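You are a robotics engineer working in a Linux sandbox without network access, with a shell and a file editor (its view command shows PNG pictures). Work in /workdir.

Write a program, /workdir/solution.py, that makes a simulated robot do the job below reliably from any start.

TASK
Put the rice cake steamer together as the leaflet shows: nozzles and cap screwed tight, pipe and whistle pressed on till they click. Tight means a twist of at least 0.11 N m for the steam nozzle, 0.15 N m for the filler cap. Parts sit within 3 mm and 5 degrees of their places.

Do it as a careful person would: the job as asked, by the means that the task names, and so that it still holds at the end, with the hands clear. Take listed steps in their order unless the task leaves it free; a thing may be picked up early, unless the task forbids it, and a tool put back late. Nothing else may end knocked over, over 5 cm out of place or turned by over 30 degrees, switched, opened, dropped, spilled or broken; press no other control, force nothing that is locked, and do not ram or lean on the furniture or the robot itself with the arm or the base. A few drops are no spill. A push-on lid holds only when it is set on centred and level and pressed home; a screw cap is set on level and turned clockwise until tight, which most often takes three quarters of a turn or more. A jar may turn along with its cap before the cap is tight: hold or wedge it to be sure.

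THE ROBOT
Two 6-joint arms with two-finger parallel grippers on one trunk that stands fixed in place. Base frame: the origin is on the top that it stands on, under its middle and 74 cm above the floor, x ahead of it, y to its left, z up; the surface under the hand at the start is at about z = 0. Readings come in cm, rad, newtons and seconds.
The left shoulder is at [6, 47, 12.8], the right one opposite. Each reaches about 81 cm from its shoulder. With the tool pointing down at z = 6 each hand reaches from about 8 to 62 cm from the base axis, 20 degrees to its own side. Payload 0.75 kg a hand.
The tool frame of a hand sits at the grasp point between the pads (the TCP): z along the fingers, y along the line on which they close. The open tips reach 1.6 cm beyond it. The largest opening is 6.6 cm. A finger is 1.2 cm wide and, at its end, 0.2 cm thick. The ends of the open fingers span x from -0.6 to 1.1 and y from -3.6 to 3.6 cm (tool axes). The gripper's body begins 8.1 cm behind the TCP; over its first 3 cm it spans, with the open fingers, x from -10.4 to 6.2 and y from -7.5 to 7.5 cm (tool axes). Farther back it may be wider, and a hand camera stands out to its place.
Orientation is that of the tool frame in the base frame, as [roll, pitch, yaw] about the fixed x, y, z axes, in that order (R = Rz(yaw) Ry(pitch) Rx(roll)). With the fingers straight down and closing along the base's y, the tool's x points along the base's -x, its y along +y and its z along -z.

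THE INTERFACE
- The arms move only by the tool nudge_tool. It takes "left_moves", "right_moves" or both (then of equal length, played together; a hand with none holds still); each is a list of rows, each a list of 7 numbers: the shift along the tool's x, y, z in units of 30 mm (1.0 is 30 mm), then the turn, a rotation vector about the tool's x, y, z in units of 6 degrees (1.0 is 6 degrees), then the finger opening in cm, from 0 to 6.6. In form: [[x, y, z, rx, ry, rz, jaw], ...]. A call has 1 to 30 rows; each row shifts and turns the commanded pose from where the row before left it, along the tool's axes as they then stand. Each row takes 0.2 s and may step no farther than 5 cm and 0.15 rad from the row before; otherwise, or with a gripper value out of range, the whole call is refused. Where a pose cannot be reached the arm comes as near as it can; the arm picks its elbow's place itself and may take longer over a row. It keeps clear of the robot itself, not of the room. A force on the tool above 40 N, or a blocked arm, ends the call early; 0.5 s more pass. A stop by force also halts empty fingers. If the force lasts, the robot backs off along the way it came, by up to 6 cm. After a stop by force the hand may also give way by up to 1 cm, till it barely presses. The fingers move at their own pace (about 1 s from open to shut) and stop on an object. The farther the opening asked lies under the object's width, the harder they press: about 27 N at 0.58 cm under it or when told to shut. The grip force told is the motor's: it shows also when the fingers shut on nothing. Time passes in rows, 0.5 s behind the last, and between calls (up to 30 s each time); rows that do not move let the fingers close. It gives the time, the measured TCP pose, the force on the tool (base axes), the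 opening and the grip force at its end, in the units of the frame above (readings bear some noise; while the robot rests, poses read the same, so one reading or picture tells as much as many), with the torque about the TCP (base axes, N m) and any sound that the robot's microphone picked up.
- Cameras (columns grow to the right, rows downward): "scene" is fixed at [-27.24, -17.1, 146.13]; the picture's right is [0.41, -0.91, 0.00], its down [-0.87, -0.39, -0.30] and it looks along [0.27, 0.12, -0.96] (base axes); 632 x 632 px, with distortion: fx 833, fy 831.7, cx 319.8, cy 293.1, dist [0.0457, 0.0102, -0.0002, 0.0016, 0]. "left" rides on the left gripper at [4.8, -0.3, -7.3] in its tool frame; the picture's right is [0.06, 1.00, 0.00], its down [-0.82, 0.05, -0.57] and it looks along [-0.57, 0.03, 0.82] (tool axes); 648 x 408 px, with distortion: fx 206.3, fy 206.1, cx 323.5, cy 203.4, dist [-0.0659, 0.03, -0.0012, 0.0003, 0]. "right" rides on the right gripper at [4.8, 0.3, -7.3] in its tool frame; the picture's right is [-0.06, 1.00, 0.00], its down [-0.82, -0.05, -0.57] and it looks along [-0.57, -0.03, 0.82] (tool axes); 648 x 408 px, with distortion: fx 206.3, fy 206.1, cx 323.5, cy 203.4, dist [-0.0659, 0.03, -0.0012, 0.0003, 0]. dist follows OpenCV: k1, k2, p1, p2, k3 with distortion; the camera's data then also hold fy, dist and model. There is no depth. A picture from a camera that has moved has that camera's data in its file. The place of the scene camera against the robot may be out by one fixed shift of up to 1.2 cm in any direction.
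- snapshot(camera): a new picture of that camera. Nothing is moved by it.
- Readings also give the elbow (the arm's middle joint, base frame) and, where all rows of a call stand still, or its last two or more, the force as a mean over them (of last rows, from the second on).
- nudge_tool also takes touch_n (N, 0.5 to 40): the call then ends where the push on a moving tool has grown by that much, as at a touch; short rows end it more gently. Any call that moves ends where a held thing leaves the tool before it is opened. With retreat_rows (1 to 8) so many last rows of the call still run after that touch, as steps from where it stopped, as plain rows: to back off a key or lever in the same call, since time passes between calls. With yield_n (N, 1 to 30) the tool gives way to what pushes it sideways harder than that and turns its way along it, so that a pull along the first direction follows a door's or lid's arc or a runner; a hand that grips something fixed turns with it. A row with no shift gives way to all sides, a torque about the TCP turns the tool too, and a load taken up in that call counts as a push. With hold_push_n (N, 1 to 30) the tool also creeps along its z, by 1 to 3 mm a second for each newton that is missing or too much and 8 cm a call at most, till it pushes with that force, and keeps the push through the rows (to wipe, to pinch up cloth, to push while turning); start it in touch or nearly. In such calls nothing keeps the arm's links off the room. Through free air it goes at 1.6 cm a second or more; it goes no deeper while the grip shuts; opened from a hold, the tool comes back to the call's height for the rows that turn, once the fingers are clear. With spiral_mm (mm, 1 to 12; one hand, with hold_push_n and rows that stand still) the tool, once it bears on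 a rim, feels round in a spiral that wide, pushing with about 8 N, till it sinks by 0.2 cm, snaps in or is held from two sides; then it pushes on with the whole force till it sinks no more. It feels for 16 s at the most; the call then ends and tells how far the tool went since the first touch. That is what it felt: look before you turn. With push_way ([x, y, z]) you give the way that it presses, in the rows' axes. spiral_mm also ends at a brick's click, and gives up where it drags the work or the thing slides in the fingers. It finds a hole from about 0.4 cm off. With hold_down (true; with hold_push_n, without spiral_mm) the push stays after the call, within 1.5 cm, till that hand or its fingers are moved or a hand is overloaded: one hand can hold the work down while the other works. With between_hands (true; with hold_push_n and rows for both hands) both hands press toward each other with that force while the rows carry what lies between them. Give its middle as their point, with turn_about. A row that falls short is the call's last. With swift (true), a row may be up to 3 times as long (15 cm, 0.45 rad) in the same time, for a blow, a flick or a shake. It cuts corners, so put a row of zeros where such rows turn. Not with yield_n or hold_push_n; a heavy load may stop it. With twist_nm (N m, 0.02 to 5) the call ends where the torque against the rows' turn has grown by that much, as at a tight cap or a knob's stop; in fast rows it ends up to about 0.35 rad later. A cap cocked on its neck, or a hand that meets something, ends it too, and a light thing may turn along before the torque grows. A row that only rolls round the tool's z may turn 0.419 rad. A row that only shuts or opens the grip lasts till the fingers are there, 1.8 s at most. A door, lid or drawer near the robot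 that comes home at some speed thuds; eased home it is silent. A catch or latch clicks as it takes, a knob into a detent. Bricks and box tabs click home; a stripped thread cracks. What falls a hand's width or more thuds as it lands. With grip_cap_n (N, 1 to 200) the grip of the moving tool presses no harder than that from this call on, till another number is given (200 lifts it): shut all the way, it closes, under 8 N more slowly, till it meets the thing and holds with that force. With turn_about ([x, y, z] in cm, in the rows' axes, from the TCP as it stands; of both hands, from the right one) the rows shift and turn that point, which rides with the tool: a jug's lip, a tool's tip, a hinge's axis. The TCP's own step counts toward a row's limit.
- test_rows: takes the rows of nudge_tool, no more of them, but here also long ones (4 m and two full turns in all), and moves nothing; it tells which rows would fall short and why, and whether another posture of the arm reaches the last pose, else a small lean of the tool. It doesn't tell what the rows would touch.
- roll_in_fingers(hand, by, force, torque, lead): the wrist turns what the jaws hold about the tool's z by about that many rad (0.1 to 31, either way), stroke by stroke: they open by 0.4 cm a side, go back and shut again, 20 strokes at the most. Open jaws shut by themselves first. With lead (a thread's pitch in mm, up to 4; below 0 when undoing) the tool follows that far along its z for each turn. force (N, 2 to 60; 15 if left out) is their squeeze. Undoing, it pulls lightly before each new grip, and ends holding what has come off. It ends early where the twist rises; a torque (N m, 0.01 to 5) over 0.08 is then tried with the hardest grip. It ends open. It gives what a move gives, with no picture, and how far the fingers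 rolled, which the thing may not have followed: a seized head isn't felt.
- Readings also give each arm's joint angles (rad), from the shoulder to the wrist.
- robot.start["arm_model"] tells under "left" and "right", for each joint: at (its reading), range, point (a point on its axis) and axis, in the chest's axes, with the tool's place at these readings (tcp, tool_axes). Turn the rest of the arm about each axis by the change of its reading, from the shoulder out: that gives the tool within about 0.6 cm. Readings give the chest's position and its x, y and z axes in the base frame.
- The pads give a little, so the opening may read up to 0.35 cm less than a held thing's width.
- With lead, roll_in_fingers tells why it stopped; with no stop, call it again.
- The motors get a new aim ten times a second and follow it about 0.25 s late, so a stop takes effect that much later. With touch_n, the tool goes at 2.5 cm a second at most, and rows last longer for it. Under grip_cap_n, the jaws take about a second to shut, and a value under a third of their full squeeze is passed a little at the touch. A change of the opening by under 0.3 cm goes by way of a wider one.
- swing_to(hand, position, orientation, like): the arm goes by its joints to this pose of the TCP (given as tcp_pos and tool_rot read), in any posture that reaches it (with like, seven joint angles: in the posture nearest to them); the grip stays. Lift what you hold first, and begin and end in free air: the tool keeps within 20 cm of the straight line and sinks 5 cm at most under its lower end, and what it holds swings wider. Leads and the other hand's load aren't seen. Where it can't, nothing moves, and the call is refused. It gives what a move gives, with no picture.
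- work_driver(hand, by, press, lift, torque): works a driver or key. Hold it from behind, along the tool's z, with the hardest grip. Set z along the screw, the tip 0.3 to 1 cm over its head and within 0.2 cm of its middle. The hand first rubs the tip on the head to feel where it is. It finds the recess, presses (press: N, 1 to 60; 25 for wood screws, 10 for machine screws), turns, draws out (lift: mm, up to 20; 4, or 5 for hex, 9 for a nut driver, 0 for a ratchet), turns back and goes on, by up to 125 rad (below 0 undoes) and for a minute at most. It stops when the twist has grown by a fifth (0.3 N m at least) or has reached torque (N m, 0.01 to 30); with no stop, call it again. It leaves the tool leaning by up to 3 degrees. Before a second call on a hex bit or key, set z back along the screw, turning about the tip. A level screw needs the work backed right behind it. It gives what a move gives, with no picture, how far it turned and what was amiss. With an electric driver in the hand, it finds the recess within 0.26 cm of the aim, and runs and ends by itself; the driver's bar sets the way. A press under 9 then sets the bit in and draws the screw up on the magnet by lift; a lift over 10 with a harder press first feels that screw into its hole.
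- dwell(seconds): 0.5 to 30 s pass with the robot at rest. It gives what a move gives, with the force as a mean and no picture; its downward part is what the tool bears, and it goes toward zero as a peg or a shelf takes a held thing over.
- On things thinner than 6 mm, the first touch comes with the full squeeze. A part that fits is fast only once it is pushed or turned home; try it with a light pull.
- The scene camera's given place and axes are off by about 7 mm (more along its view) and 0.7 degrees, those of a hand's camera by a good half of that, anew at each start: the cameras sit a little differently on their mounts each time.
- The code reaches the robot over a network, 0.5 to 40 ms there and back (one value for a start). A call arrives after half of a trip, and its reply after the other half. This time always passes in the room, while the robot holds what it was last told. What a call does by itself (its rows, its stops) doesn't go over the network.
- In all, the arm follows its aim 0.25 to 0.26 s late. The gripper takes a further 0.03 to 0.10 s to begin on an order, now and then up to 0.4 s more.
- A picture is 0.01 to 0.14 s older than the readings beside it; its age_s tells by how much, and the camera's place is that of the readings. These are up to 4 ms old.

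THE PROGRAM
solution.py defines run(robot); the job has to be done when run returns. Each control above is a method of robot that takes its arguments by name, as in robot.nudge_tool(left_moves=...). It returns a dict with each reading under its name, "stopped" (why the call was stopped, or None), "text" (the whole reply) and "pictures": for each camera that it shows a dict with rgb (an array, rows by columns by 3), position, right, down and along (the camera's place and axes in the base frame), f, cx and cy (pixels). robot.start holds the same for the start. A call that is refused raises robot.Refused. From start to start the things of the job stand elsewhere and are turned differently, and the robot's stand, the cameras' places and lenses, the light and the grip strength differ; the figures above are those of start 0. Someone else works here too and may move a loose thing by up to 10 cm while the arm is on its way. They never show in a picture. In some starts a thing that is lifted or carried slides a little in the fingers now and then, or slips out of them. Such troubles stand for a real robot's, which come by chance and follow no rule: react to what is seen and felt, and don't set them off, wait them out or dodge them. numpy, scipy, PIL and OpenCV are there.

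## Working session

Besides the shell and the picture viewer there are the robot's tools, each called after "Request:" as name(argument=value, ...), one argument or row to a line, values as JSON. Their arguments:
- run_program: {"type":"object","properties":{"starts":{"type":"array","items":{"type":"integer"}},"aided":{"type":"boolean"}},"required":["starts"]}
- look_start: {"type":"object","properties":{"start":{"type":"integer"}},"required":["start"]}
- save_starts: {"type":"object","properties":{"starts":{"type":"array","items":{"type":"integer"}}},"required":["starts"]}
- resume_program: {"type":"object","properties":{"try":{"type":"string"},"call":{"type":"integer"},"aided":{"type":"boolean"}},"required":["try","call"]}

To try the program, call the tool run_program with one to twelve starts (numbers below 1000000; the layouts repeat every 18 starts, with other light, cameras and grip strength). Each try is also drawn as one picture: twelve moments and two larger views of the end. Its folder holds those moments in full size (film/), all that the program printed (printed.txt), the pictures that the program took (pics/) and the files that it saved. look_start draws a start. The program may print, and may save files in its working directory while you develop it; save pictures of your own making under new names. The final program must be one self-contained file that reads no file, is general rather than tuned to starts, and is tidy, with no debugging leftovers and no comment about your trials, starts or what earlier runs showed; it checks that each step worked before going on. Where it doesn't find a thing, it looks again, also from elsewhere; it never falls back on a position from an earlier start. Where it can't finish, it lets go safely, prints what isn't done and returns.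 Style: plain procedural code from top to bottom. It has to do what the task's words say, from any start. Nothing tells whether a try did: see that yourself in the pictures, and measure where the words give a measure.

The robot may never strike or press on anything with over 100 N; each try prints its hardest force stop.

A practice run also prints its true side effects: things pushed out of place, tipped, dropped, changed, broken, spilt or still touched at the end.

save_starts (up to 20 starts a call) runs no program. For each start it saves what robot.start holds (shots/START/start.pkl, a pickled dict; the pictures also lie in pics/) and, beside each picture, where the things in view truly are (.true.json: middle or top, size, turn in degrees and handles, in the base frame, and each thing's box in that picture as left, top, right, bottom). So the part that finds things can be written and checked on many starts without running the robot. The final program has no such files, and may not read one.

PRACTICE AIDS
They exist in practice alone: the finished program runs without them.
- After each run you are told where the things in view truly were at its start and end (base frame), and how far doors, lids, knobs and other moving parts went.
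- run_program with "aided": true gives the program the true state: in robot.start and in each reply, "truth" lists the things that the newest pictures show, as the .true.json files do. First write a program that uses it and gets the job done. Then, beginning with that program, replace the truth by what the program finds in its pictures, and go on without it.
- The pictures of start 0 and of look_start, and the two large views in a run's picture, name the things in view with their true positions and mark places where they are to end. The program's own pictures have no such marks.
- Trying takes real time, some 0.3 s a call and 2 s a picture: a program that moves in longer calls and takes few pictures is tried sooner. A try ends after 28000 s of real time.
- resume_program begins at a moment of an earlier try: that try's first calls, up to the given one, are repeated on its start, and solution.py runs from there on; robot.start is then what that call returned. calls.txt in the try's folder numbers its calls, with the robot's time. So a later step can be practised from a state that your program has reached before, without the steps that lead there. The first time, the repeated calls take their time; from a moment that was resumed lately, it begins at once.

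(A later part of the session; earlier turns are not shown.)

```bash
cd /workdir; cat src/a_base.py src/b_vision.py
```

```text
"""Assembles the rice cake steamer in the order of its leaflet. Lengths are in cm."""
from collections import namedtuple
from itertools import product

import cv2
import numpy as np
from scipy.ndimage import gaussian_filter, maximum_filter
from scipy.optimize import least_squares
from scipy.spatial.transform import Rotation

# Every part is a solid of revolution. wall: (radius, height) from the foot up; rims: the corners of
# the wall that show as a crease; bore, socket: radius of the hole in its top and in its foot;
# tint: middle and spread of log(R/G) and log(G/B) in white light; lies: its tilt on its side, if not 90.
BRASS, STEEL = (0.25, 1.0, 0.2, 0.6), (0.0, 0.03, 0.13, 0.2)
SHAPES = {
    "ring": dict(wall=[(1.89, 0), (1.89, 0.48)], bore=1.35, socket=1.35, rims=[1], tint=(0.95, 0.2, 0.4, 0.25)),
    "cap": dict(wall=[(1.855, 0), (1.855, 1.98)], bore=0, socket=1.35, rims=[1], tint=STEEL),
    "nozzle": dict(wall=[(1.96, 0), (1.96, 1.2), (1.46, 1.201), (1.46, 2.2), (1.21, 2.6)], bore=0, socket=0.52,
                   rims=[1, 4], tint=BRASS, lies=105),
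    "pipe": dict(wall=[(0.625, 0), (0.625, 6.5)], bore=0.42, socket=0.42, rims=[1], tint=(0.48, 0.52, 0.36, 0.42)),
    "whistle": dict(wall=[(1.08, 0), (1.08, 2.15), (0.49, 2.74)], bore=0.19, socket=0.68, rims=[1, 2], tint=STEEL),
    "mould": dict(wall=[(2.04, 0), (2.04, 7.0)], bore=1.51, socket=1.51, rims=[1], tint=(0.2, 0.55, 0.15, 0.3)),
    "lid": dict(wall=[(1.15, 0), (1.45, 0.799), (2.09, 0.8), (2.09, 1.17), (0.82, 1.35), (0.82, 2.95), (0.6, 3.1)],
                bore=0, rims=[3, 4], tint=(0.48, 0.33, 0.22, 0.22), lies=127),
    "neck": dict(wall=[(1.31, 0), (1.31, 1.38), (1.05, 1.74)], bore=1.04, rims=[], tint=STEEL),
    "ringed neck": dict(wall=[(1.89, 0), (1.89, 0.48), (1.31, 0.481), (1.31, 1.38), (1.05, 1.74)], bore=1.04, rims=[1],
                        tint=STEEL),
    "stud": dict(wall=[(0.49, 0), (0.49, 0.78), (0.39, 0.95)], bore=0, rims=[], tint=BRASS),
    "spigot": dict(wall=[(0.38, 0), (0.38, 1.1), (0.3, 1.3)], bore=0, rims=[], tint=BRASS),
}
TUBES = ("ring", "pipe", "mould")  # alike at both ends
MAT, DECK = 0.8, 8.42  # heights of the mats and of the boiler's top
BODY, HANDLES = np.array([[0, 0, 0], [7.2, 13.7, DECK]]), np.array([[0, 0, 6.3], [3.8, 16.3, 0.7]])  # middle, half size
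STUDS = [(-3.41, y) for y in (9.9, 3.3, -3.3, -9.9)]  # in the boiler's frame: x away from the robot
NECK, SPIGOT = (4.0, 6.6), (4.0, -6.6)
STOCK = {"right": dict(nozzle=4, ring=1, cap=1, whistle=1, pipe=1), "left": dict(mould=4, lid=4)}
# The leaflet's steps: part, place on the boiler, height of the part's foot above the boiler's top.
JOB = ([("ring", NECK, 0), ("cap", NECK, 0.5)] + [("nozzle", stud, 0) for stud in STUDS]
       + [("pipe", SPIGOT, 0), ("whistle", SPIGOT, 5.4)]
       + [("mould", stud, 1.17) for stud in STUDS[::-1]] + [("lid", stud, 7.37) for stud in STUDS[::-1]])
THREADS = {"cap": (0.6, 0.15), "nozzle": (0.45, 0.11)}  # depth of the thread, twist that counts as tight (N m)
CLICKING = ("pipe", "whistle")
SNUG = ("ring", "cap", "nozzle", "pipe", "whistle")
# How the fingers take a part: radius there, height of their tips above its foot, force.
GRIPS = {"ring": (1.88, 0.12, 25), "cap": (1.87, 0.6, 20), "nozzle": (1.95, 0.35, 20), "pipe": (0.65, 3.5, 40),
         "whistle": (1.08, 0.5, 40), "mould": (2.04, 4.6, 15), "lid": (0.86, 1.65, 12)}
JOINTS = [0, 1, 3, 4, 5, 6]
STIFFNESS = np.array([43, 265, 227, 10.4, 37, 10.4])  # of the joints, N m a radian

UP = np.array([0, 0, 1.0])
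inv, norm = np.linalg.inv, np.linalg.norm
arms = {}
world = {}


class Trouble(Exception):
    """A step did not work out."""


# ---------------------------------------------------------------- geometry

def turn(vector):
    return cv2.Rodrigues(np.asarray(vector, float))[0]


def turn_of(R):
    return Rotation.from_matrix(R).as_rotvec()


def frame(position, R=np.eye(3)):
    T = np.eye(4)
    T[:3, :3], T[:3, 3] = R, position
    return T


def apply(T, points):
    return np.asarray(points) @ T[:3, :3].T + T[:3, 3]


def squared(columns):
    """The rotation matrix nearest to three rounded axes."""
    u, _, vt = np.linalg.svd(np.array(columns).T)
    return u @ vt


def planar(x, y, angle):
    return frame([x, y, 0], turn([0, 0, angle]))


def raised(pose, by):
    return frame([0, 0, by]) @ pose


def tipping(axis):
    """The shortest turn that takes the vertical onto an axis."""
    about = np.cross(UP, axis)
    return turn(about / (norm(about) + 1e-9) * np.arctan2(norm(about), axis[2]))


def pointing(yaw, lean=0):
    """Fingers down, the camera looking towards yaw, and the tips swung that way by lean (degrees)."""
    return turn([0, 0, np.radians(yaw)]) @ turn([0, -np.radians(lean), 0]) @ np.diag([-1.0, 1.0, -1.0])


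def height(kind):
    return SHAPES[kind]["wall"][-1][1]


def radius(kind):
    return max(r for r, _ in SHAPES[kind]["wall"])


def foot_of(thing):
    return apply(world["boiler"], thing["at"]) if "at" in thing else thing["foot"]


def pose_of(thing):
    """Only a part that does not stand upright has an axis noted."""
    return frame(foot_of(thing), tipping(thing.get("axis", UP)))


def middle_of(thing):
    return apply(pose_of(thing), UP * height(thing["kind"]) / 2)


def stack(seat):
    """What stands on the boiler at a place, from the bottom up."""
    return [fitting for fitting in world["fittings"] if norm(fitting["at"][:2] - seat[:2]) < 1]


def in_sight():
    """The uppermost thing at each place on the boiler."""
    return [fitting for fitting in world["fittings"] if fitting is stack(fitting["at"])[-1]]


# ---------------------------------------------------------------- kinematics

def forward(arm, q):
    """Tool pose of the nominal arm, with each joint's axis and a point on it."""
    T, axes, points = np.eye(4), [], []
    for axis, point, angle in zip(arm["axes"], arm["points"], q - arm["at"]):
        axes.append(T[:3, :3] @ axis)
        points.append(apply(T, point))
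        R = turn(axis * angle)
        T = T @ frame(point - R @ point, R)
    return T @ arm["tool"], np.array(axes), np.array(points)


def inverse(arm, goal, q):
    for _ in range(40):
        T, axes, points = forward(arm, q)
        error = np.r_[goal[:3, 3] - T[:3, 3], 20 * turn_of(goal[:3, :3] @ T[:3, :3].T)]
        if abs(error).max() < 1e-4:
            break
        J = np.c_[np.cross(axes, T[:3, 3] - points), 20 * axes].T
        q = q + np.clip(np.linalg.solve(J.T @ J + 0.01 * np.eye(6), J.T @ error), -0.3, 0.3)
    return q


def true_tool(arm, q):
    """arm['errors'] holds six joint offsets, the shift of the base, and the camera's shift and turn."""
    return arm["base"] @ frame(arm["errors"][6:9]) @ forward(arm, q + arm["errors"][:6])[0]


def true_mount(arm):
    return arm["mount"] @ frame(arm["errors"][9:12], turn(arm["errors"][12:]))


def joints_for(arm, pose, near):
    offsets = arm["errors"][:6]
    return inverse(arm, frame(-arm["errors"][6:9]) @ inv(arm["base"]) @ pose, near + offsets) - offsets


def note(reply):
    """Takes the readings of a reply over."""
    for hand, arm in arms.items():
        R = Rotation.from_euler("xyz", reply[hand + "_tool_rot"]).as_matrix()
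        arm["read"] = frame(reply[hand + "_tcp_pos"], R)
        arm["q"] = inverse(arm, arm["read"], np.array(reply[hand + "_joint angles"])[JOINTS])
        arm["width"] = reply[hand + "_grip_width"]
    world["heard"] += reply.get("heard") or ""
    return reply


def call(control, **arguments):
    try:
        return getattr(world["robot"], control)(**arguments)
    except world["robot"].Refused as refusal:
        raise Trouble("the robot refused: %s" % refusal)


def camera_pose(picture):
    return frame(picture["position"], squared([picture["right"], picture["down"], picture["along"]]))


def set_up(robot):
    world.update(robot=robot, boiler=None, parts=[], tried=[], heard="", busy="right",
                 fittings=[dict(kind="stud", at=np.r_[place, DECK]) for place in STUDS]
                 + [dict(kind="neck", at=np.r_[NECK, DECK]), dict(kind="spigot", at=np.r_[SPIGOT, DECK])])
    chest = np.array(robot.start["chest position"]) * [0, 0, 1]
    for hand, side in (("right", -1), ("left", 1)):
        model = robot.start["arm_model"][hand]
        axes = np.array(model["axis"])[JOINTS]
        arms[hand] = dict(hand=hand, side=side, axes=axes / norm(axes, axis=1)[:, None],
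                          points=np.array(model["point"])[JOINTS] + chest, at=np.array(model["at"])[JOINTS],
                          range=np.array(model["range"])[JOINTS],
                          tool=frame(model["tcp"] + chest, squared(model["tool_axes"])),
                          errors=np.zeros(15), base=np.eye(4), white=np.ones(3), bias=np.zeros(6), jaw=6.6, held=None)
    note(robot.start)
    for hand, arm in arms.items():
        arm["aim"], arm["clockwise"] = arm["read"], np.sign(arm["axes"][5] @ arm["tool"][:3, 2])
        picture = robot.start["pictures"][hand]
        arm["mount"] = inv(arm["read"]) @ camera_pose(picture)
        arm["lens"] = dict({key: picture[key] for key in ("f", "fy", "cx", "cy", "dist")}, size=picture["rgb"].shape[:2])


# ---------------------------------------------------------------- seeing

NARROW, WIDE = (2.5, 1.5, 1.25), (6, 3, 1.5, 1.25)  # how far to look for edges, round by round (pixels)
Hit = namedtuple("Hit", "foot axis quality free colour")


def pixels(view, points):
    X = apply(view["to_camera"], points)
    depth = np.maximum(X[..., 2], 0.5)
    x, y = np.clip(X[..., 0] / depth, -3, 3), np.clip(X[..., 1] / depth, -3, 3)
    k1, k2, p1, p2, k3 = view["dist"]
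    r2 = x * x + y * y
    gain = 1 + r2 * (k1 + r2 * (k2 + r2 * k3))
    return np.stack([view["f"] * (x * gain + 2 * p1 * x * y + p2 * (r2 + 2 * x * x)) + view["cx"],
                     view["fy"] * (y * gain + p1 * (r2 + 2 * y * y) + 2 * p2 * x * y) + view["cy"]], -1)


def sample(image, uv, how=cv2.INTER_LINEAR):
    count = uv.size // 2
    grid = np.resize(uv.astype(np.float32), (count // 256 + 1, 256, 2))
    values = cv2.remap(image, grid, None, how).reshape(-1, *image.shape[2:])
    return values[:count].reshape(*uv.shape[:-1], *image.shape[2:])


def circle(r, z, count):
    angle = np.linspace(0, 2 * np.pi, count, endpoint=False)
    return np.c_[r * np.cos(angle), r * np.sin(angle), np.full(count, z)]


def finger(side, width):
    """Points on the edges of one finger in the tool frame."""
    tip, waist, root = (1.55, -0.15, 0.9, 0.15), (-3, -0.9, 1.9, 1.85), (-6, -1.5, 2.4, 3.4)
    layers = np.r_[np.linspace(tip, waist, 4), np.linspace(waist, root, 3)[1:]]
    return np.array([[x, side * (width / 2 + out), z] for z, back, front, thick in layers
                     for x in (back, front) for out in (0, thick)])


def hull(kind, pose):
    return apply(pose, np.vstack([circle(radius(kind), z, 8) for z in (0, height(kind))]))


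def blot(view, points):
    hull = cv2.convexHull(pixels(view, points).astype(np.int32))
    cv2.fillConvexPoly(view["free"], hull, 0)
    cv2.polylines(view["free"], [hull], True, 0, 7)


def view_from(arm, tool, width):
    """The hand camera at a tool pose, with the mask of what the fingers leave free."""
    eye = tool @ true_mount(arm)
    view = dict(arm["lens"], tool=tool, eye=eye, to_camera=inv(eye), free=np.zeros(arm["lens"]["size"], np.uint8))
    view["free"][3:-3, 3:-3] = 1
    for side in (-1, 1):
        blot(view, apply(tool, finger(side, width)))
    return view


def develop(arm, view):
    """Gives a picture its calibrated pose and its colour layers."""
    view.update(view_from(arm, true_tool(arm, view["q"]), view["width"]))
    R, G, B = cv2.split(view["rgb"] / arm["white"].astype(np.float32))
    view["layers"] = np.dstack([(R + G + B) / 5, (R - G) * 1.2, (R + G) / 2 - B])
    view["tint"] = np.dstack([np.log((R + 6) / (G + 6)), np.log((G + 6) / (B + 6)), view["rgb"].max(2)])
    return view


def look(arm):
    view = dict(call("snapshot", camera=arm["hand"])["pictures"][arm["hand"]])
    view.update(q=inverse(arm, camera_pose(view) @ inv(arm["mount"]), arm["q"]), width=arm["width"])
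    return develop(arm, view)


def outline(kind, eye):
    """Points and tangents of the edges of a part that show from eye, all in the part's frame."""
    shape = SHAPES[kind]
    wall, bore, top = np.array(shape["wall"]), shape["bore"], height(kind)
    rims = [(r, z, k in shape["rims"]) for k, (r, z) in enumerate(wall)] + [(bore, top, True)] * (bore > 0)
    if eye[2] < 0:
        rims = [(wall[0, 0], 0, True)] + rims[1:] + [(shape.get("socket"), 0, True)] * ("socket" in shape)
    points, tangents, creases = [], [], []
    for r, z, crease in rims:
        points.append(circle(r, z, int(14 + 24 * r)))
        tangents.append(np.cross([0, 0, 1 / r], points[-1]))
        creases += [crease] * len(points[-1])
    for (r0, z0), (r1, z1) in zip(wall, wall[1:]):
        cosine = (r0 + (r1 - r0) / (z1 - z0) * (eye[2] - z0)) / (norm(eye[:2]) + 1e-6)
        if z1 - z0 > 0.25 and abs(cosine) < 1:
            count = int(1 + 4 * (z1 - z0))
            for angle in np.arctan2(eye[1], eye[0]) + np.arccos(cosine) * np.array([1, -1]):
                A, B = (np.array([r * np.cos(angle), r * np.sin(angle), z]) for r, z in ((r0, z0), (r1, z1)))
                points.append(A + (np.arange(count)[:, None] + 0.5) / count * (B - A))
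                tangents.append(np.tile((B - A) / norm(B - A), (count, 1)))
                creases += [False] * count
    points, tangents = np.vstack(points), np.vstack(tangents)
    sight = (points - eye) / norm(points - eye, axis=1)[:, None]
    steps = np.geomspace(0.06, 7, 22)
    X = points[:, None] + np.r_[-steps, steps][:, None] * sight[:, None]
    r, z = np.hypot(X[..., 0], X[..., 1]), X[..., 2]
    solid = (z > 0.005) & (z < top - 0.005) & (r < np.interp(z, wall[:, 1], wall[:, 0]) - 0.005) & (r > bore * 1.01)
    shows = ~solid[:, :22].any(1) & (~solid[:, 22:].any(1) | creases)
    return points[shows], tangents[shows]


def contour(view, kind, pose):
    """The outline of a part at pose: its points in the part's frame, their pixels and normals."""
    points, tangents = outline(kind, apply(inv(pose), view["eye"][:3, 3]))
    uv = pixels(view, apply(pose, points))
    along = pixels(view, apply(pose, points + 0.02 * tangents)) - uv
    return points, uv, along[:, ::-1] * [1, -1] / (norm(along, axis=1)[:, None] + 1e-9)


def colour_match(kind, tint):
    trust = np.clip(tint[..., 2:] / 150, 0.45, 1)  # shade has a colour of its own
    off = ((trust * (tint[..., :2] - SHAPES[kind]["tint"][:2]) / SHAPES[kind]["tint"][2:]) ** 2).sum(-1)
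    return np.maximum(1 / (1 + off ** 2), 0.4 * (tint[..., 2] > 250))


def tinted(view, kind, pose, shifts):
    """The share of a part's body that has its colour, for each shift of the pose."""
    shape = SHAPES[kind]
    wall = np.array(shape["wall"])
    body = np.vstack([circle(0.6 * np.interp(z, wall[:, 1], wall[:, 0]) + 0.4 * shape["bore"], z, 8)
                      for z in np.array([0.2, 0.55, 0.9]) * height(kind)])
    uv = pixels(view, apply(pose, body) + shifts[:, None])
    free = sample(view["free"], uv)
    return (colour_match(kind, sample(view["tint"], uv)) * free).sum(1) / np.maximum(free.sum(1), 10)


def nearest_edges(view, uv, normals, reach):
    """Distance along each normal to the likeliest edge, and that edge's strength."""
    steps = np.arange(-reach - 1, reach + 1.01, 0.25)
    line = uv[:, None] + steps[:, None] * normals[:, None]
    along = normals[:, None, ::-1] * [1, -1]
    profile = sum(sample(view["layers"], line + k * along, cv2.INTER_CUBIC) for k in (-0.8, 0, 0.8)) / 3
    slope, steps = norm(profile[:, 6:] - profile[:, :-6], axis=2), steps[4:-4]
    before, here, after = slope[:, :-2], slope[:, 1:-1], slope[:, 2:]
    merit = ((here >= after) & (here > before)) * np.sqrt(here) * np.exp(-0.5 * (steps / reach) ** 2)
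    best = np.arange(len(uv)), merit.argmax(1)
    shift = 0.125 * (before - after) / np.minimum(before - 2 * here + after, -1e-6)
    return steps[best[1]] + np.clip(shift[best], -0.2, 0.2), here[best] * (merit[best] > 0)


def edge_terms(view, kind, pose, reach):
    """For each point of a part's outline: whether it is free, how it moves with the part's pose, how far its
    likeliest edge is and how strong, and how near counts as on it."""
    middle = frame([0, 0, height(kind) / 2])
    points, uv, normals = contour(view, kind, pose)
    nudged = [pose @ middle @ frame(d[:3], turn(d[3:])) @ inv(middle) for d in 1e-3 * np.eye(6)]
    J = np.array([((pixels(view, apply(T, points)) - uv) * normals).sum(1) for T in nudged]).T * 1e3
    tolerance = np.hypot(0.75, 0.03 * view["f"] / norm((pose @ middle - view["eye"])[:3, 3]))
    return (sample(view["free"], uv, cv2.INTER_NEAREST) > 0, J, *nearest_edges(view, uv, normals, reach),
            np.full(len(uv), tolerance))


def fit(views, kind, pose, slack, reaches=NARROW):
    """Moves a part's pose onto the edges in the pictures. slack: how far it may shift and turn along and
    about its own axes. Returns the pose, the share of its free outline that met an edge, and the free share."""
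    middle = frame([0, 0, height(kind) / 2])
    first, change = pose @ middle, np.zeros(6)
    for reach in reaches:
        free, *terms = map(np.concatenate, zip(*(edge_terms(view, kind, pose, reach) for view in views)))
        if free.sum() < 12:
            return pose, 0, 0
        J, gaps, strength, tolerance = (term[free] for term in terms)
        J, step = J * slack, np.zeros(6)
        for _ in range(4):
            miss = gaps - J @ step
            weight = strength / (strength + 15) / (1 + (2 * miss / reach) ** 2)
            step = np.linalg.solve((J.T * weight) @ J + np.eye(6), (J.T * weight) @ gaps - change)
        change += step
        pose = first @ frame((change * slack)[:3], turn((change * slack)[3:])) @ inv(middle)
    return pose, np.mean(strength / (strength + 6) / (1 + (miss / tolerance) ** 2)), free.mean()


def outline_match(view, kind, pose, shifts, probe=1.3):
    """How well a part's outline lies on edges, to within probe pixels, for each shift of the pose."""
    points, _, normals = contour(view, kind, pose)
    thin = 1 + len(points) // 60
    uv, normals = pixels(view, apply(pose, points[::thin]) + shifts[:, None]), probe * normals[::thin]
    across, along = (norm(sample(view["layers"], uv + d) - sample(view["layers"], uv - d), axis=2)
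                     for d in (normals, normals[:, ::-1] * [1, -1]))
    free = sample(view["free"], uv, cv2.INTER_NEAREST)
    return (free * (across - along) / (across + along + 15)).sum(1) / np.maximum(free.sum(1), 0.7 * len(normals))


def grid(span, step):
    ticks = np.arange(-np.floor(span / step), span / step + 1e-6) * step
    return np.array([[x, y, 0] for x in ticks for y in ticks])


def locate(view, kind, near, span=1.5, axis=None):
    """Finds a part within span of a place: an upright one at that height, or one whose axis is about as given."""
    pose = frame(near, tipping(UP if axis is None else axis))
    shifts = grid(span, norm(near - view["eye"][:3, 3]) / view["f"] * 1.6)
    colour = tinted(view, kind, pose, shifts)
    shifts, colour = shifts[colour >= 0.3], colour[colour >= 0.3]
    edge = outline_match(view, kind, pose, shifts) if len(shifts) else np.zeros(1)
    if edge.max() <= 0.15:
        return None
    slack = np.array([1, 1, 0, 0, 0, 0] if axis is None else [0.1, 0.1, 0.1, 0.02, 0.02, 0])
    pose, quality, free = fit([view], kind, frame(shifts[np.argmax(edge * np.sqrt(colour))]) @ pose, slack)
    hit = Hit(pose[:3, 3], pose[:3, 2], quality, free, tinted(view, kind, pose, np.zeros((1, 3)))[0])
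    return hit if hit.quality > 0.3 and hit.free > 0.6 and hit.colour > 0.3 else None


def detect(view, kind, z, span=24):
    """Feet of all upright parts of a kind that stand at height z in the picture, the clearest first."""
    tiles = grid(span, 3) + np.r_[view["eye"][:2, 3], z]
    tiles = tiles[norm(tiles - view["eye"][:3, 3], axis=1) < 36]
    tiles = tiles[sample(view["free"], pixels(view, tiles + [0, 0, height(kind) / 2]), cv2.INTER_NEAREST) > 0]
    tiles = tiles[tinted(view, kind, np.eye(4), (tiles[:, None] + grid(1.5, 0.5)).reshape(-1, 3))
                  .reshape(len(tiles), -1).max(1) > 0.25] if len(tiles) else tiles
    found = []
    for hit in sorted(filter(None, (locate(view, kind, tile, 1.6) for tile in tiles)), key=lambda hit: -hit.quality):
        if all(norm(hit.foot - other.foot) > 1.6 * radius(kind) for other in found):
            found.append(hit)
    return found
```

```bash
cd /workdir; cat src/c_calib.py src/c_hunt.py src/d_motion.py
```

```text
# ---------------------------------------------------------------- finding the boiler, calibrating

def match_boiler(view, stretch):
    """Finds the pattern of the boiler's fittings anywhere in a picture whose scale may be out by stretch.
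    Returns the boiler's pose and the pairs of fitting and seen foot, or None."""
    fittings = in_sight()
    seen = {}
    for fitting in fittings:
        key = fitting["kind"], round(fitting["at"][2], 1)
        seen[key] = seen.get(key) or detect(view, *key)[:9]
    pairs = [(k, hit.foot, hit.quality) for k, f in enumerate(fittings) for hit in seen[f["kind"], round(f["at"][2], 1)]]
    index, quality = np.array([p[0] for p in pairs]), np.array([p[2] for p in pairs])
    model = np.array([complex(*fittings[k]["at"][:2]) for k in index])
    found = np.array([complex(*p[1][:2]) for p in pairs])
    best = (0, None)
    for i, j in zip(*np.nonzero(index[:, None] < index)):
        factor = (found[j] - found[i]) / (model[j] - model[i])
        if abs(abs(factor) - 1) < stretch and abs(np.angle(factor)) < 0.9:
            origin = found[i] - factor * model[i]
            merit = quality * np.maximum(1 - (abs(origin + factor * model - found) / (0.3 + 4 * stretch)) ** 2, 0)
            chosen = [np.argmax(merit * (index == k)) for k in set(index[merit > 0])]
            if len(chosen) >= 3 and np.ptp(model[chosen].real) > 1 and merit[chosen].sum() > max(best[0], 1.5):
                best = merit[chosen].sum(), (planar(origin.real, origin.imag, np.angle(factor)),
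                                             [(fittings[index[n]], pairs[n][1]) for n in chosen])
    return best[1]


def sighting(view, thing, foot):
    return view, thing, pixels(view, foot + [0, 0, height(thing["kind"]) / 2])


def adjust(arm, sightings, parts):
    """Fits the arm's errors, the boiler's pose and the places of the parts to all sightings at once.
    Returns what is left over, in pixels."""
    spread = np.r_[np.radians([1, 3, 3, 3, 3, 3]), 0.7, 0.4, 0.12, 0.4, 0.4, 0.4, np.radians([0.5, 0.5, 0.5])]
    views = list({id(view): view for view, _, _ in sightings}.values())

    def misses(x):
        arm["errors"], world["boiler"] = x[:15] * spread, planar(*x[15:18])
        for part, place in zip(parts, x[18:].reshape(-1, 2)):
            part["foot"] = np.r_[place, part["foot"][2]]
        for view in views:
            view["to_camera"] = inv(true_tool(arm, view["q"]) @ true_mount(arm))
        return np.ravel([sighting(view, thing, foot_of(thing))[2] - uv for view, thing, uv in sightings])

    B = world["boiler"]
    x = np.concatenate([arm["errors"] / spread, B[:2, 3], [np.arctan2(B[1, 0], B[0, 0])]]
                       + [part["foot"][:2] for part in parts])
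    for scale in (5, 1.5, 0.6):
        weight = 1 / np.sqrt(1 + (misses(x) / scale) ** 2) if scale < 5 else 1
        x = least_squares(lambda x: np.r_[misses(x) * weight, 0.3 * x[:15]], x, loss="soft_l1", ftol=1e-3).x
    left = norm(misses(x).reshape(-1, 2), axis=1)
    for view in views:
        develop(arm, view)
    return left


def gather(views, stock, heights, apart, known=()):
    """The parts that several pictures agree on, to within apart; stock names each kind and how many to look for."""
    clusters = []
    for kind, level in ((kind, level) for kind in stock for level in heights(kind)):
        for foot, _, quality, *_ in (hit for view in views for hit in detect(view, kind, level)):
            same = [c for c in clusters if c["kind"] == kind and c["foot"][2] == level and norm(c["foot"] - foot) < apart]
            if same:
                same[0]["merit"] += quality ** 3
            elif on_boiler(foot) == (level == DECK):
                clusters.append(dict(kind=kind, foot=np.r_[foot[:2], level], merit=quality ** 3))
    parts = []
    for cluster in sorted(clusters, key=lambda c: -c["merit"]):
        if (cluster["merit"] > 0.2 and sum(p["kind"] == cluster["kind"] for p in parts) < stock[cluster["kind"]]
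                and all(norm((foot_of(p) - cluster["foot"])[:2]) > 2 for p in [*parts, *known])):
            parts.append(cluster)
    return parts


def on_boiler(point):
    return bool((abs(apply(inv(world["boiler"]), point)[:2]) < [7.5, 13.5]).all())


def sight_all(views, things):
    return [sighting(view, thing, hit.foot) for view in views for thing in things
            if norm(foot_of(thing) - view["eye"][:3, 3]) < 36
            for hit in [locate(view, thing["kind"], foot_of(thing), 0.6)]
            if hit and hit.quality > 0.42 and hit.free > 0.85]


def solve_survey(arm, mat_views, boiler_views, stock):
    """Calibrates an arm from its survey pictures. Returns the loose parts, or None if they disagree."""
    views = mat_views + boiler_views
    colours = np.vstack([view["rgb"][:160:4, ::4].reshape(-1, 3) for view in views]).astype(float)
    colours = colours[(colours.min(1) > np.percentile(colours.min(1), 60)) & (colours.max(1) < 245)]
    arm["white"] = np.median(colours / colours[:, 1:2], axis=0)
    matches = [(view, match_boiler(develop(arm, view), 0.15)) for view in boiler_views]
    matches = [(view, *match) for view, match in matches if match]
    if len(matches) < 3:
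        return None
    middle = np.median([pose[:2, 3] for _, pose, _ in matches], axis=0)
    matches = sorted((m for m in matches if norm(m[1][:2, 3] - middle) < 5), key=lambda m: -len(m[2]))
    if len(matches) < 3:
        return None
    world["boiler"] = matches[0][1]
    adjust(arm, [sighting(view, *pair) for view, _, pairs in matches for pair in pairs], [])
    parts = gather([develop(arm, view) for view in mat_views], stock, lambda kind: [MAT * (1 + (kind == "ring"))], 1.0)
    for _ in range(2):
        sightings = sight_all([develop(arm, view) for view in views], world["fittings"] + parts)
        parts = [part for part in parts if any(thing is part for _, thing, _ in sightings)]
        left = adjust(arm, sightings, parts)
    trace("calibrated", np.percentile(left, [50, 90]), len(left), np.degrees(arm["errors"][:6]))
    return parts if np.sum(left < 1) > 25 else None


# ---------------------------------------------------------------- making out a part that lies anyhow

def seen_from(view, points):
    """Whether points lie in the free part of a picture, near enough and not behind the boiler."""
    eye, ends = (apply(inv(world["boiler"]), p) for p in (view["eye"][:3, 3], points))
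    crossings = (np.array([-BODY[1], BODY[1]]) - eye) / (ends - eye + 1e-9)[..., None, :]
    enters, leaves = crossings.min(-2).max(-1), crossings.max(-2).min(-1)
    return ((sample(view["free"], pixels(view, points), cv2.INTER_NEAREST) > 0) & (norm(ends - eye, axis=-1) < 42)
            & ((enters > leaves) | (enters > 1) | (leaves < 0)))


def masked(view, things, beyond=np.inf):
    """A picture with those of the things blotted out that are nearer than beyond."""
    view = dict(view, free=view["free"].copy())
    for thing in things:
        points = hull(thing["kind"], pose_of(thing))
        if apply(view["to_camera"], points)[:, 2].min() > 2 and norm(middle_of(thing) - view["eye"][:3, 3]) < beyond:
            blot(view, points)
    return view


def suspects(views, kind):
    """Places where the pictures agree on something of a part's colour and size, the likeliest first."""
    cells = np.moveaxis(np.mgrid[-5:54, -56:57, 0.5:14], 0, -1)
    votes, voters = np.zeros((2, *cells.shape[:3]))
    for view in views:
        likely = colour_match(kind, view["tint"])
        if SHAPES[kind]["tint"] == STEEL:  # grey says little, but the part stands out from what it lies on
            grey = np.log(view["tint"][..., 2] + 10).astype(np.float32)
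            likely = likely * np.minimum(2.5 * abs(grey - cv2.blur(grey, (41, 41))), 1)
        sees = seen_from(masked(view, world["parts"] + world["fittings"]), cells)
        votes += sees * sample(cv2.blur(likely, (5, 5)), pixels(view, cells))
        voters += sees
    size = max(height(kind) / 4, radius(kind) / 2)
    near, around = (gaussian_filter(votes / (voters + 1), sigma, mode="constant") for sigma in (size, 2.5 * size))
    score = near - around
    peaks = (score == maximum_filter(score, 3)) & (score > 0.1 * score.max())
    places = cells[peaks][np.argsort(-score[peaks])]
    room = room_at(places)
    return places[(room[:, :-1].min(1) > 0) & (room[:, -1] > -3)]


def attitudes(kind):
    """Directions in which the axis of a part at rest may point: up, leaning, or on its side."""
    lies, step = SHAPES[kind].get("lies", 90), 12 if height(kind) > 4 else 18
    tilts = [0, 12, 24, 36, lies - 13, lies] + [lies + 13] * (kind not in TUBES)
    return np.array([turn([0, 0, yaw]) @ turn([0, tilt, 0]) @ UP for tilt in np.radians(tilts)
                     for yaw in np.linspace(0, 2 * np.pi, 1 + int(360 * np.sin(tilt) / step), endpoint=False)])


def examine(views, kind, middle):
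    """The part that best explains the pictures about a place, with the merit of its fit."""
    others = [thing for thing in world["parts"] + world["fittings"] if norm(middle_of(thing) - middle) > 0.1]
    views = [masked(view, others, norm(view["eye"][:3, 3] - middle)) for view in views]
    views = sorted((view for view in views if seen_from(view, middle[None])[0]),
                   key=lambda view: norm(view["eye"][:3, 3] - middle))[:5]
    axes, shifts, guesses = attitudes(kind), np.array(list(product(np.arange(-1.5, 1.6, 0.5), repeat=3))), []
    for axis in axes if len(views) > 1 else []:
        pose = frame(middle - axis * height(kind) / 2, tipping(axis))
        colour = np.mean([tinted(view, kind, pose, shifts) for view in views], axis=0)
        best = np.argsort(-colour)[:len(shifts) if SHAPES[kind]["tint"] == STEEL else 60]
        if colour.max() > 0.3:
            merit = colour[best] * sum(outline_match(view, kind, pose, shifts[best], 3) for view in views[:3])
            guesses.append((merit.max() + (axis[2] == 1), frame(shifts[best[merit.argmax()]]) @ pose))
    part = dict(kind=kind, foot=middle, merit=0)
    for _, guess in sorted(guesses, key=lambda guess: -guess[0])[:14]:
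        tips = 0.2 * (guess[2, 2] < 1)
        pose, quality, free = fit(views, kind, guess, np.array([0.5, 0.5, 0.5, tips, tips, 0]), (6, 4) + WIDE[1:])
        foot, axis = pose[:3, 3], pose[:3, 2]
        upright, at_rest = axis[2] > 0.995, np.max(axes @ axis) > np.cos(np.radians(12))
        merit = (quality - 0.02 * (not upright)) * (free > 0.4) * at_rest
        if merit > part["merit"] and tinted(views[0], kind, pose, np.zeros((1, 3)))[0] > 0.3:
            part = dict(kind=kind, foot=foot, axis=axis, merit=merit)
            if upright:
                del part["axis"]
                foot[2] = next((level for level in levels(kind) if abs(level - foot[2]) < 0.25), foot[2])
    return part


def levels(kind):
    """The heights at which a loose part may stand; the ring starts out on a rib."""
    return [MAT, 0, DECK] + [2 * MAT] * (kind == "ring")


# ---------------------------------------------------------------- moving

YAWS = np.arange(-180, 180, 6)


def tool_now(arm):
    return true_tool(arm, arm["q"])


def reach_of(arm, pose):
    """The vector from the shoulder to the wrist."""
    return apply(inv(arm["base"]) @ pose, [0, 0, -20]) - arm["points"][1]


def posture(arm, pose):
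    """Joint readings for a tool pose, elbow up and the wrist not wound round."""
    wrist = reach_of(arm, pose)
    q = np.array([np.arctan2(wrist[1], wrist[0]) * arm["axes"][0][2], 0, 1.6, 0, 1.4, 0])
    T, axes, _ = forward(arm, q)
    D = T[:3, :3].T @ pose[:3, :3]
    q[5] = np.arctan2(D[1, 0] - D[0, 1], D[0, 0] + D[1, 1]) * (axes[5] @ T[:3, 2])
    return joints_for(arm, pose, q)


def lead(arm, q, way, push):
    """How far each joint's command must run ahead of it: against sag, against friction if it is to move
    the given way, and to push down with so many newtons."""
    T, axes, points = forward(arm, q)
    lever = norm((T[:3, 3] - points[0])[:2])
    sag = np.radians([0, 0.029 * lever - 0.22, 0.4, 0, 0, 0])
    friction = np.radians([0.15, 0.5 + 0.0113 * lever, 0.4, 0.2, 0.25, 0.25])
    load = -push * np.cross(axes, T[:3, 3] - points)[:, 2] / 100
    return arm["bias"] - sag + way * friction + load / STIFFNESS


def aim_afresh(arm):
    """Makes the commanded pose known again by giving it outright."""
    pose = forward(arm, arm["q"] + lead(arm, arm["q"], 0, 0))[0]
    arm["aim"] = arm["read"]
    note(call("swing_to", hand=arm["hand"], position=pose[:3, 3].tolist(),
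              orientation=Rotation.from_matrix(pose[:3, :3]).as_euler("xyz").tolist()))
    arm["aim"] = pose


def send(arm, commands, **options):
    """Plays a list of commanded joint angles, one or more rows each."""
    rows = []
    for q in commands:
        start, end = arm["aim"], forward(arm, q)[0]
        shift, swing = end[:3, 3] - start[:3, 3], turn_of(start[:3, :3].T @ end[:3, :3])
        count = 1 + int(max(norm(shift) / 4.8, norm(swing) / 0.145))
        for k in range(count):
            local = (start[:3, :3] @ turn(swing * k / count)).T @ shift
            rows.append([*(local / count / 3).tolist(), *(np.degrees(swing) / count / 6).tolist(), float(arm["jaw"])])
        arm["aim"] = end
    for k in range(0, len(rows), 30):
        reply = note(call("nudge_tool", **{arm["hand"] + "_moves": rows[k:k + 30]}, **options))
        if "out of reach" in reply["text"]:
            reply["stopped"] = "out of reach"
        if reply["stopped"]:
            trace("  STOPPED", reply["stopped"][:90])
            aim_afresh(arm)
            break
    return reply


def line(arm, q0, q1, count):
    """Tool poses on the straight line between two postures, turning as the joints would."""
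    start, end = true_tool(arm, q0)[:3, 3], true_tool(arm, q1)[:3, 3]
    return [frame(start + s * (end - start), true_tool(arm, q0 + s * (q1 - q0))[:3, :3])
            for s in np.arange(1, count + 1) / count]


def move(arm, *goals, pace=2.5, push=0, **options):
    """Straight lines through the goals at pace cm a row, with sag and friction allowed for."""
    q, commands = arm["q"], []
    for goal in goals:
        q1 = posture(arm, goal)
        if norm(true_tool(arm, q1) - goal) > 0.5 or (q1 != np.clip(q1, *arm["range"].T)).any():
            raise Trouble("a place is out of the %s hand's reach" % arm["hand"])
        length = max(norm(goal[:3, 3] - true_tool(arm, q)[:3, 3]) / pace, abs(q1 - q).max() / 0.13)
        count = 1 + int(length)
        for pose in line(arm, q, q1, count):
            before, q = q, joints_for(arm, pose, q)
            way = np.sign(q - before) * (abs(q - before) > 5e-4 / count)
            commands.append(q + lead(arm, q, way, push))
    commands += [commands[-1], q + lead(arm, q, way * (push > 0), push)]
    reply = send(arm, commands, **options)
    arm["miss"] = (q - arm["q"]) * (way != 0)
    return reply


def go(arm, *goals, **options):
    stopped = move(arm, *goals, **options)["stopped"]
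    if stopped:
        raise Trouble("the %s hand was stopped on its way" % arm["hand"])


def settle(arm, goal, across=0.06, along=0.12, pace=1.2):
    """Goes to a pose in free air and corrects until the tool is within the given distances of it."""
    for attempt in range(8):
        go(arm, goal, pace=pace)
        now = tool_now(arm)
        off, tilt = now[:3, 3] - goal[:3, 3], norm(np.cross(now[:3, 2], goal[:3, 2]))
        arm["bias"] = arm["bias"] + 0.5 * np.clip(arm["miss"], -0.015, 0.015)
        slack = 1 + attempt / 4
        if norm(off[:2]) < across * slack and abs(off[2]) < along * slack and tilt < 0.012 * slack:
            return
    trace("  unsettled", off, np.degrees(tilt))
    if norm(off) > 0.5:
        raise Trouble("the hand does not get to its place")


def dip(arm, depth):
    """Sinks by the shoulder alone: the other joints stay stuck in their friction, so the tool does not drift."""
    q, command = arm["q"], inverse(arm, arm["aim"], arm["q"])
    T, axes, points = forward(arm, q)
    angle = -depth / np.cross(axes[1], T[:3, 3] - points[1])[2]
    first = max(command[1], q[1] + lead(arm, q, np.sign(angle), 0)[1], key=lambda start: start * angle)
    return send(arm, [np.r_[command[0], first + share * angle, command[2:]] for share in (0, 0.2, 0.4, 0.6, 0.8, 1, 1, 1)])


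def set_jaw(arm, opening, force=200):
    arm["jaw"] = opening
    rows = [[0, 0, 0, 0, 0, 0, float(opening)]] * 3
    return note(call("nudge_tool", **{arm["hand"] + "_moves": rows}, grip_cap_n=force))


def hand_points(arm, opening):
    """Points on the fingers, the rail, both camera blocks, the wrist and the held part, in the tool frame."""
    points = [finger(-1, opening), finger(1, opening), circle(3.5, -14, 6),
              [[x, y, -8.1] for x in (-3.2, 3.2) for y in (-7.5, -5, -2.5, 0, 2.5, 5, 7.5)],
              [[x, y, -6.7] for x in (4, 6.3) for y in (-1.5, 1.5)],
              [[x, y, z] for x in (-7, -10.4) for y in (-2.3, 2.3) for z in (-10.5, -15)]]
    if arm["held"]:
        points.append(hull(arm["held"]["kind"], arm["held"]["grip"]))
    return np.vstack(points)


def room_at(points, ignore=(), lift=0):
    """How far points are from the robot's stand, from each thing, from the boiler (if they were higher by lift)
    and from where the leaflet may stand."""
    posts = [(0, 0, 5, 9), (-1, 0, 3.5, 60)]
    posts += [(*arm["points"][0][:2], *size) for arm in arms.values() for size in ((10, 3), (5.5, 15))]
    for thing in world["parts"] + world["fittings"]:
        if not any(thing is other for other in ignore):
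            axis, r = thing.get("axis", UP), radius(thing["kind"])
            for share in (0, 0.5, 1) if "axis" in thing else (1,):
                x, y, z = foot_of(thing) + share * height(thing["kind"]) * axis
                posts.append((x, y, r, z + r * norm(axis[:2])))
    posts = np.array(posts)
    x, y, z = np.moveaxis(points, -1, 0)
    things = np.maximum(norm(points[..., None, :2] - posts[:, :2], axis=-1) - posts[:, 2], z[..., None] - posts[:, 3])
    local = apply(inv(world["boiler"]), points) + np.multiply.outer(lift, UP)
    boiler = np.minimum(*((abs(local - middle) - half).max(-1) for middle, half in (BODY, HANDLES)))
    front = np.clip(max([0] + [middle_of(part)[0] + 4 for part in world["parts"] if "axis" in part]), 33, 38)
    leaflet = np.max([front + 0.25 * z - x, abs(y) - 36, z - 25], axis=0)
    return np.concatenate([things, boiler[..., None], leaflet[..., None]], -1)


def gaps(arm, poses, opening, ignore=()):
    """For each pose, how far the hand is from being out of reach, from the table and from all that stands about.
    The fingertips and what they hold may come down onto the table and the boiler."""
    shape = hand_points(arm, opening)
    points, low = np.array([apply(pose, shape) for pose in poses]), shape[:, 2] > -2
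    lift = 1.5 * np.outer([on_boiler(pose[:3, 3]) for pose in poses], low)
    reach = [min(59.5 - norm(w), norm(w[:2]) - 7) for w in (reach_of(arm, pose) for pose in poses)]
    return np.c_[reach, (points[..., 2] + 3.5 * low - 2 * MAT).min(1), room_at(points, [arm["held"], *ignore], lift).min(1)]


def travel(arm, goal):
    """Up, across and down to a pose, no higher and no farther round than it takes to keep clear of everything."""
    start = tool_now(arm)
    direct = [start] + line(arm, arm["q"], posture(arm, goal), 16)
    best = None
    for up, down, aside in sorted(product(range(0, 21, 2), range(0, 21, 2), (0, 5, 10, -5)),
                                  key=lambda way: way[0] + way[1] + 2 * abs(way[2])):
        path = [frame([aside * (1 - abs(k / 8 - 1)), 0, up + (down - up) * k / 16]) @ T for k, T in enumerate(direct)]
        free = gaps(arm, path, max(arm["width"], arm["jaw"]))
        cost = np.sum(np.maximum(2 - free, 0) ** 2 + 30 * np.maximum(0.3 - free, 0)) + 0.1 * (up + down + 2 * abs(aside))
        if best is None or cost < best[0]:
            best = cost, free.min(), [path[0]] * (up > 0) + [path[8]] * (aside != 0) + [path[16]] * (down > 0)
        if free.min() > 2:
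            break
    trace("  travel", goal[:3, 3].round(1), "room %.1f" % best[1], len(best[2])) if best[1] < 1.2 else 0
    if best[1] < -0.8:
        raise Trouble("the %s hand has no free way" % arm["hand"])
    go(arm, *best[2], goal)


def allowed(arm, poses, margin=0.8):
    """Whether the robot itself can take the hand through the poses, and a margin nearer to its shoulder."""
    inward = -reach_of(arm, poses[-1]) * [1, 1, 0]
    spare = frame(margin * (inward / norm(inward) - [0, 0, 1])) @ poses[-1]
    path = line(arm, arm["q"], posture(arm, raised(poses[0], 4)), 3)[:2] + list(poses) + [spare]
    aims = [arm["aim"]] + [forward(arm, posture(arm, pose))[0] for pose in path]
    steps = [inv(a) @ b for a, b in zip(aims, aims[1:])]
    rows = [[*(D[:3, 3] / 3).tolist(), *(np.degrees(turn_of(D[:3, :3])) / 6).tolist(), float(arm["jaw"])] for D in steps]
    text = call("test_rows", **{arm["hand"] + "_moves": rows})["text"]
    return not any("row %d" % k in text for k in range(3, len(rows) + 1))


def best_yaw(arm, poses_for, opening, ignore, yaws, margin=0.8):
    """The yaw at which the poses leave most room and are easy on the wrist, or None if none will do."""
    ranked = []
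    for yaw in yaws:
        poses = poses_for(yaw)
        q = posture(arm, poses[0])
        free = gaps(arm, poses, opening, ignore).min()
        if free > -0.3 and abs(q[5]) < 2.85 and q[4] > 0.35 and q[2] < 3.0:
            cramped = max(0, 18 - norm(reach_of(arm, poses[0])[:2]))
            ranked.append((min(free, 1.5) - 0.2 * abs(q[5]) - 0.3 * abs(q[3]) - 0.1 * cramped, yaw, free))
    for _, yaw, free in sorted(ranked, reverse=True):
        if allowed(arm, poses_for(yaw), margin):
            trace("  yaw", yaw, "room %.1f" % free) if free < 1 else 0
            return yaw
    return None
```

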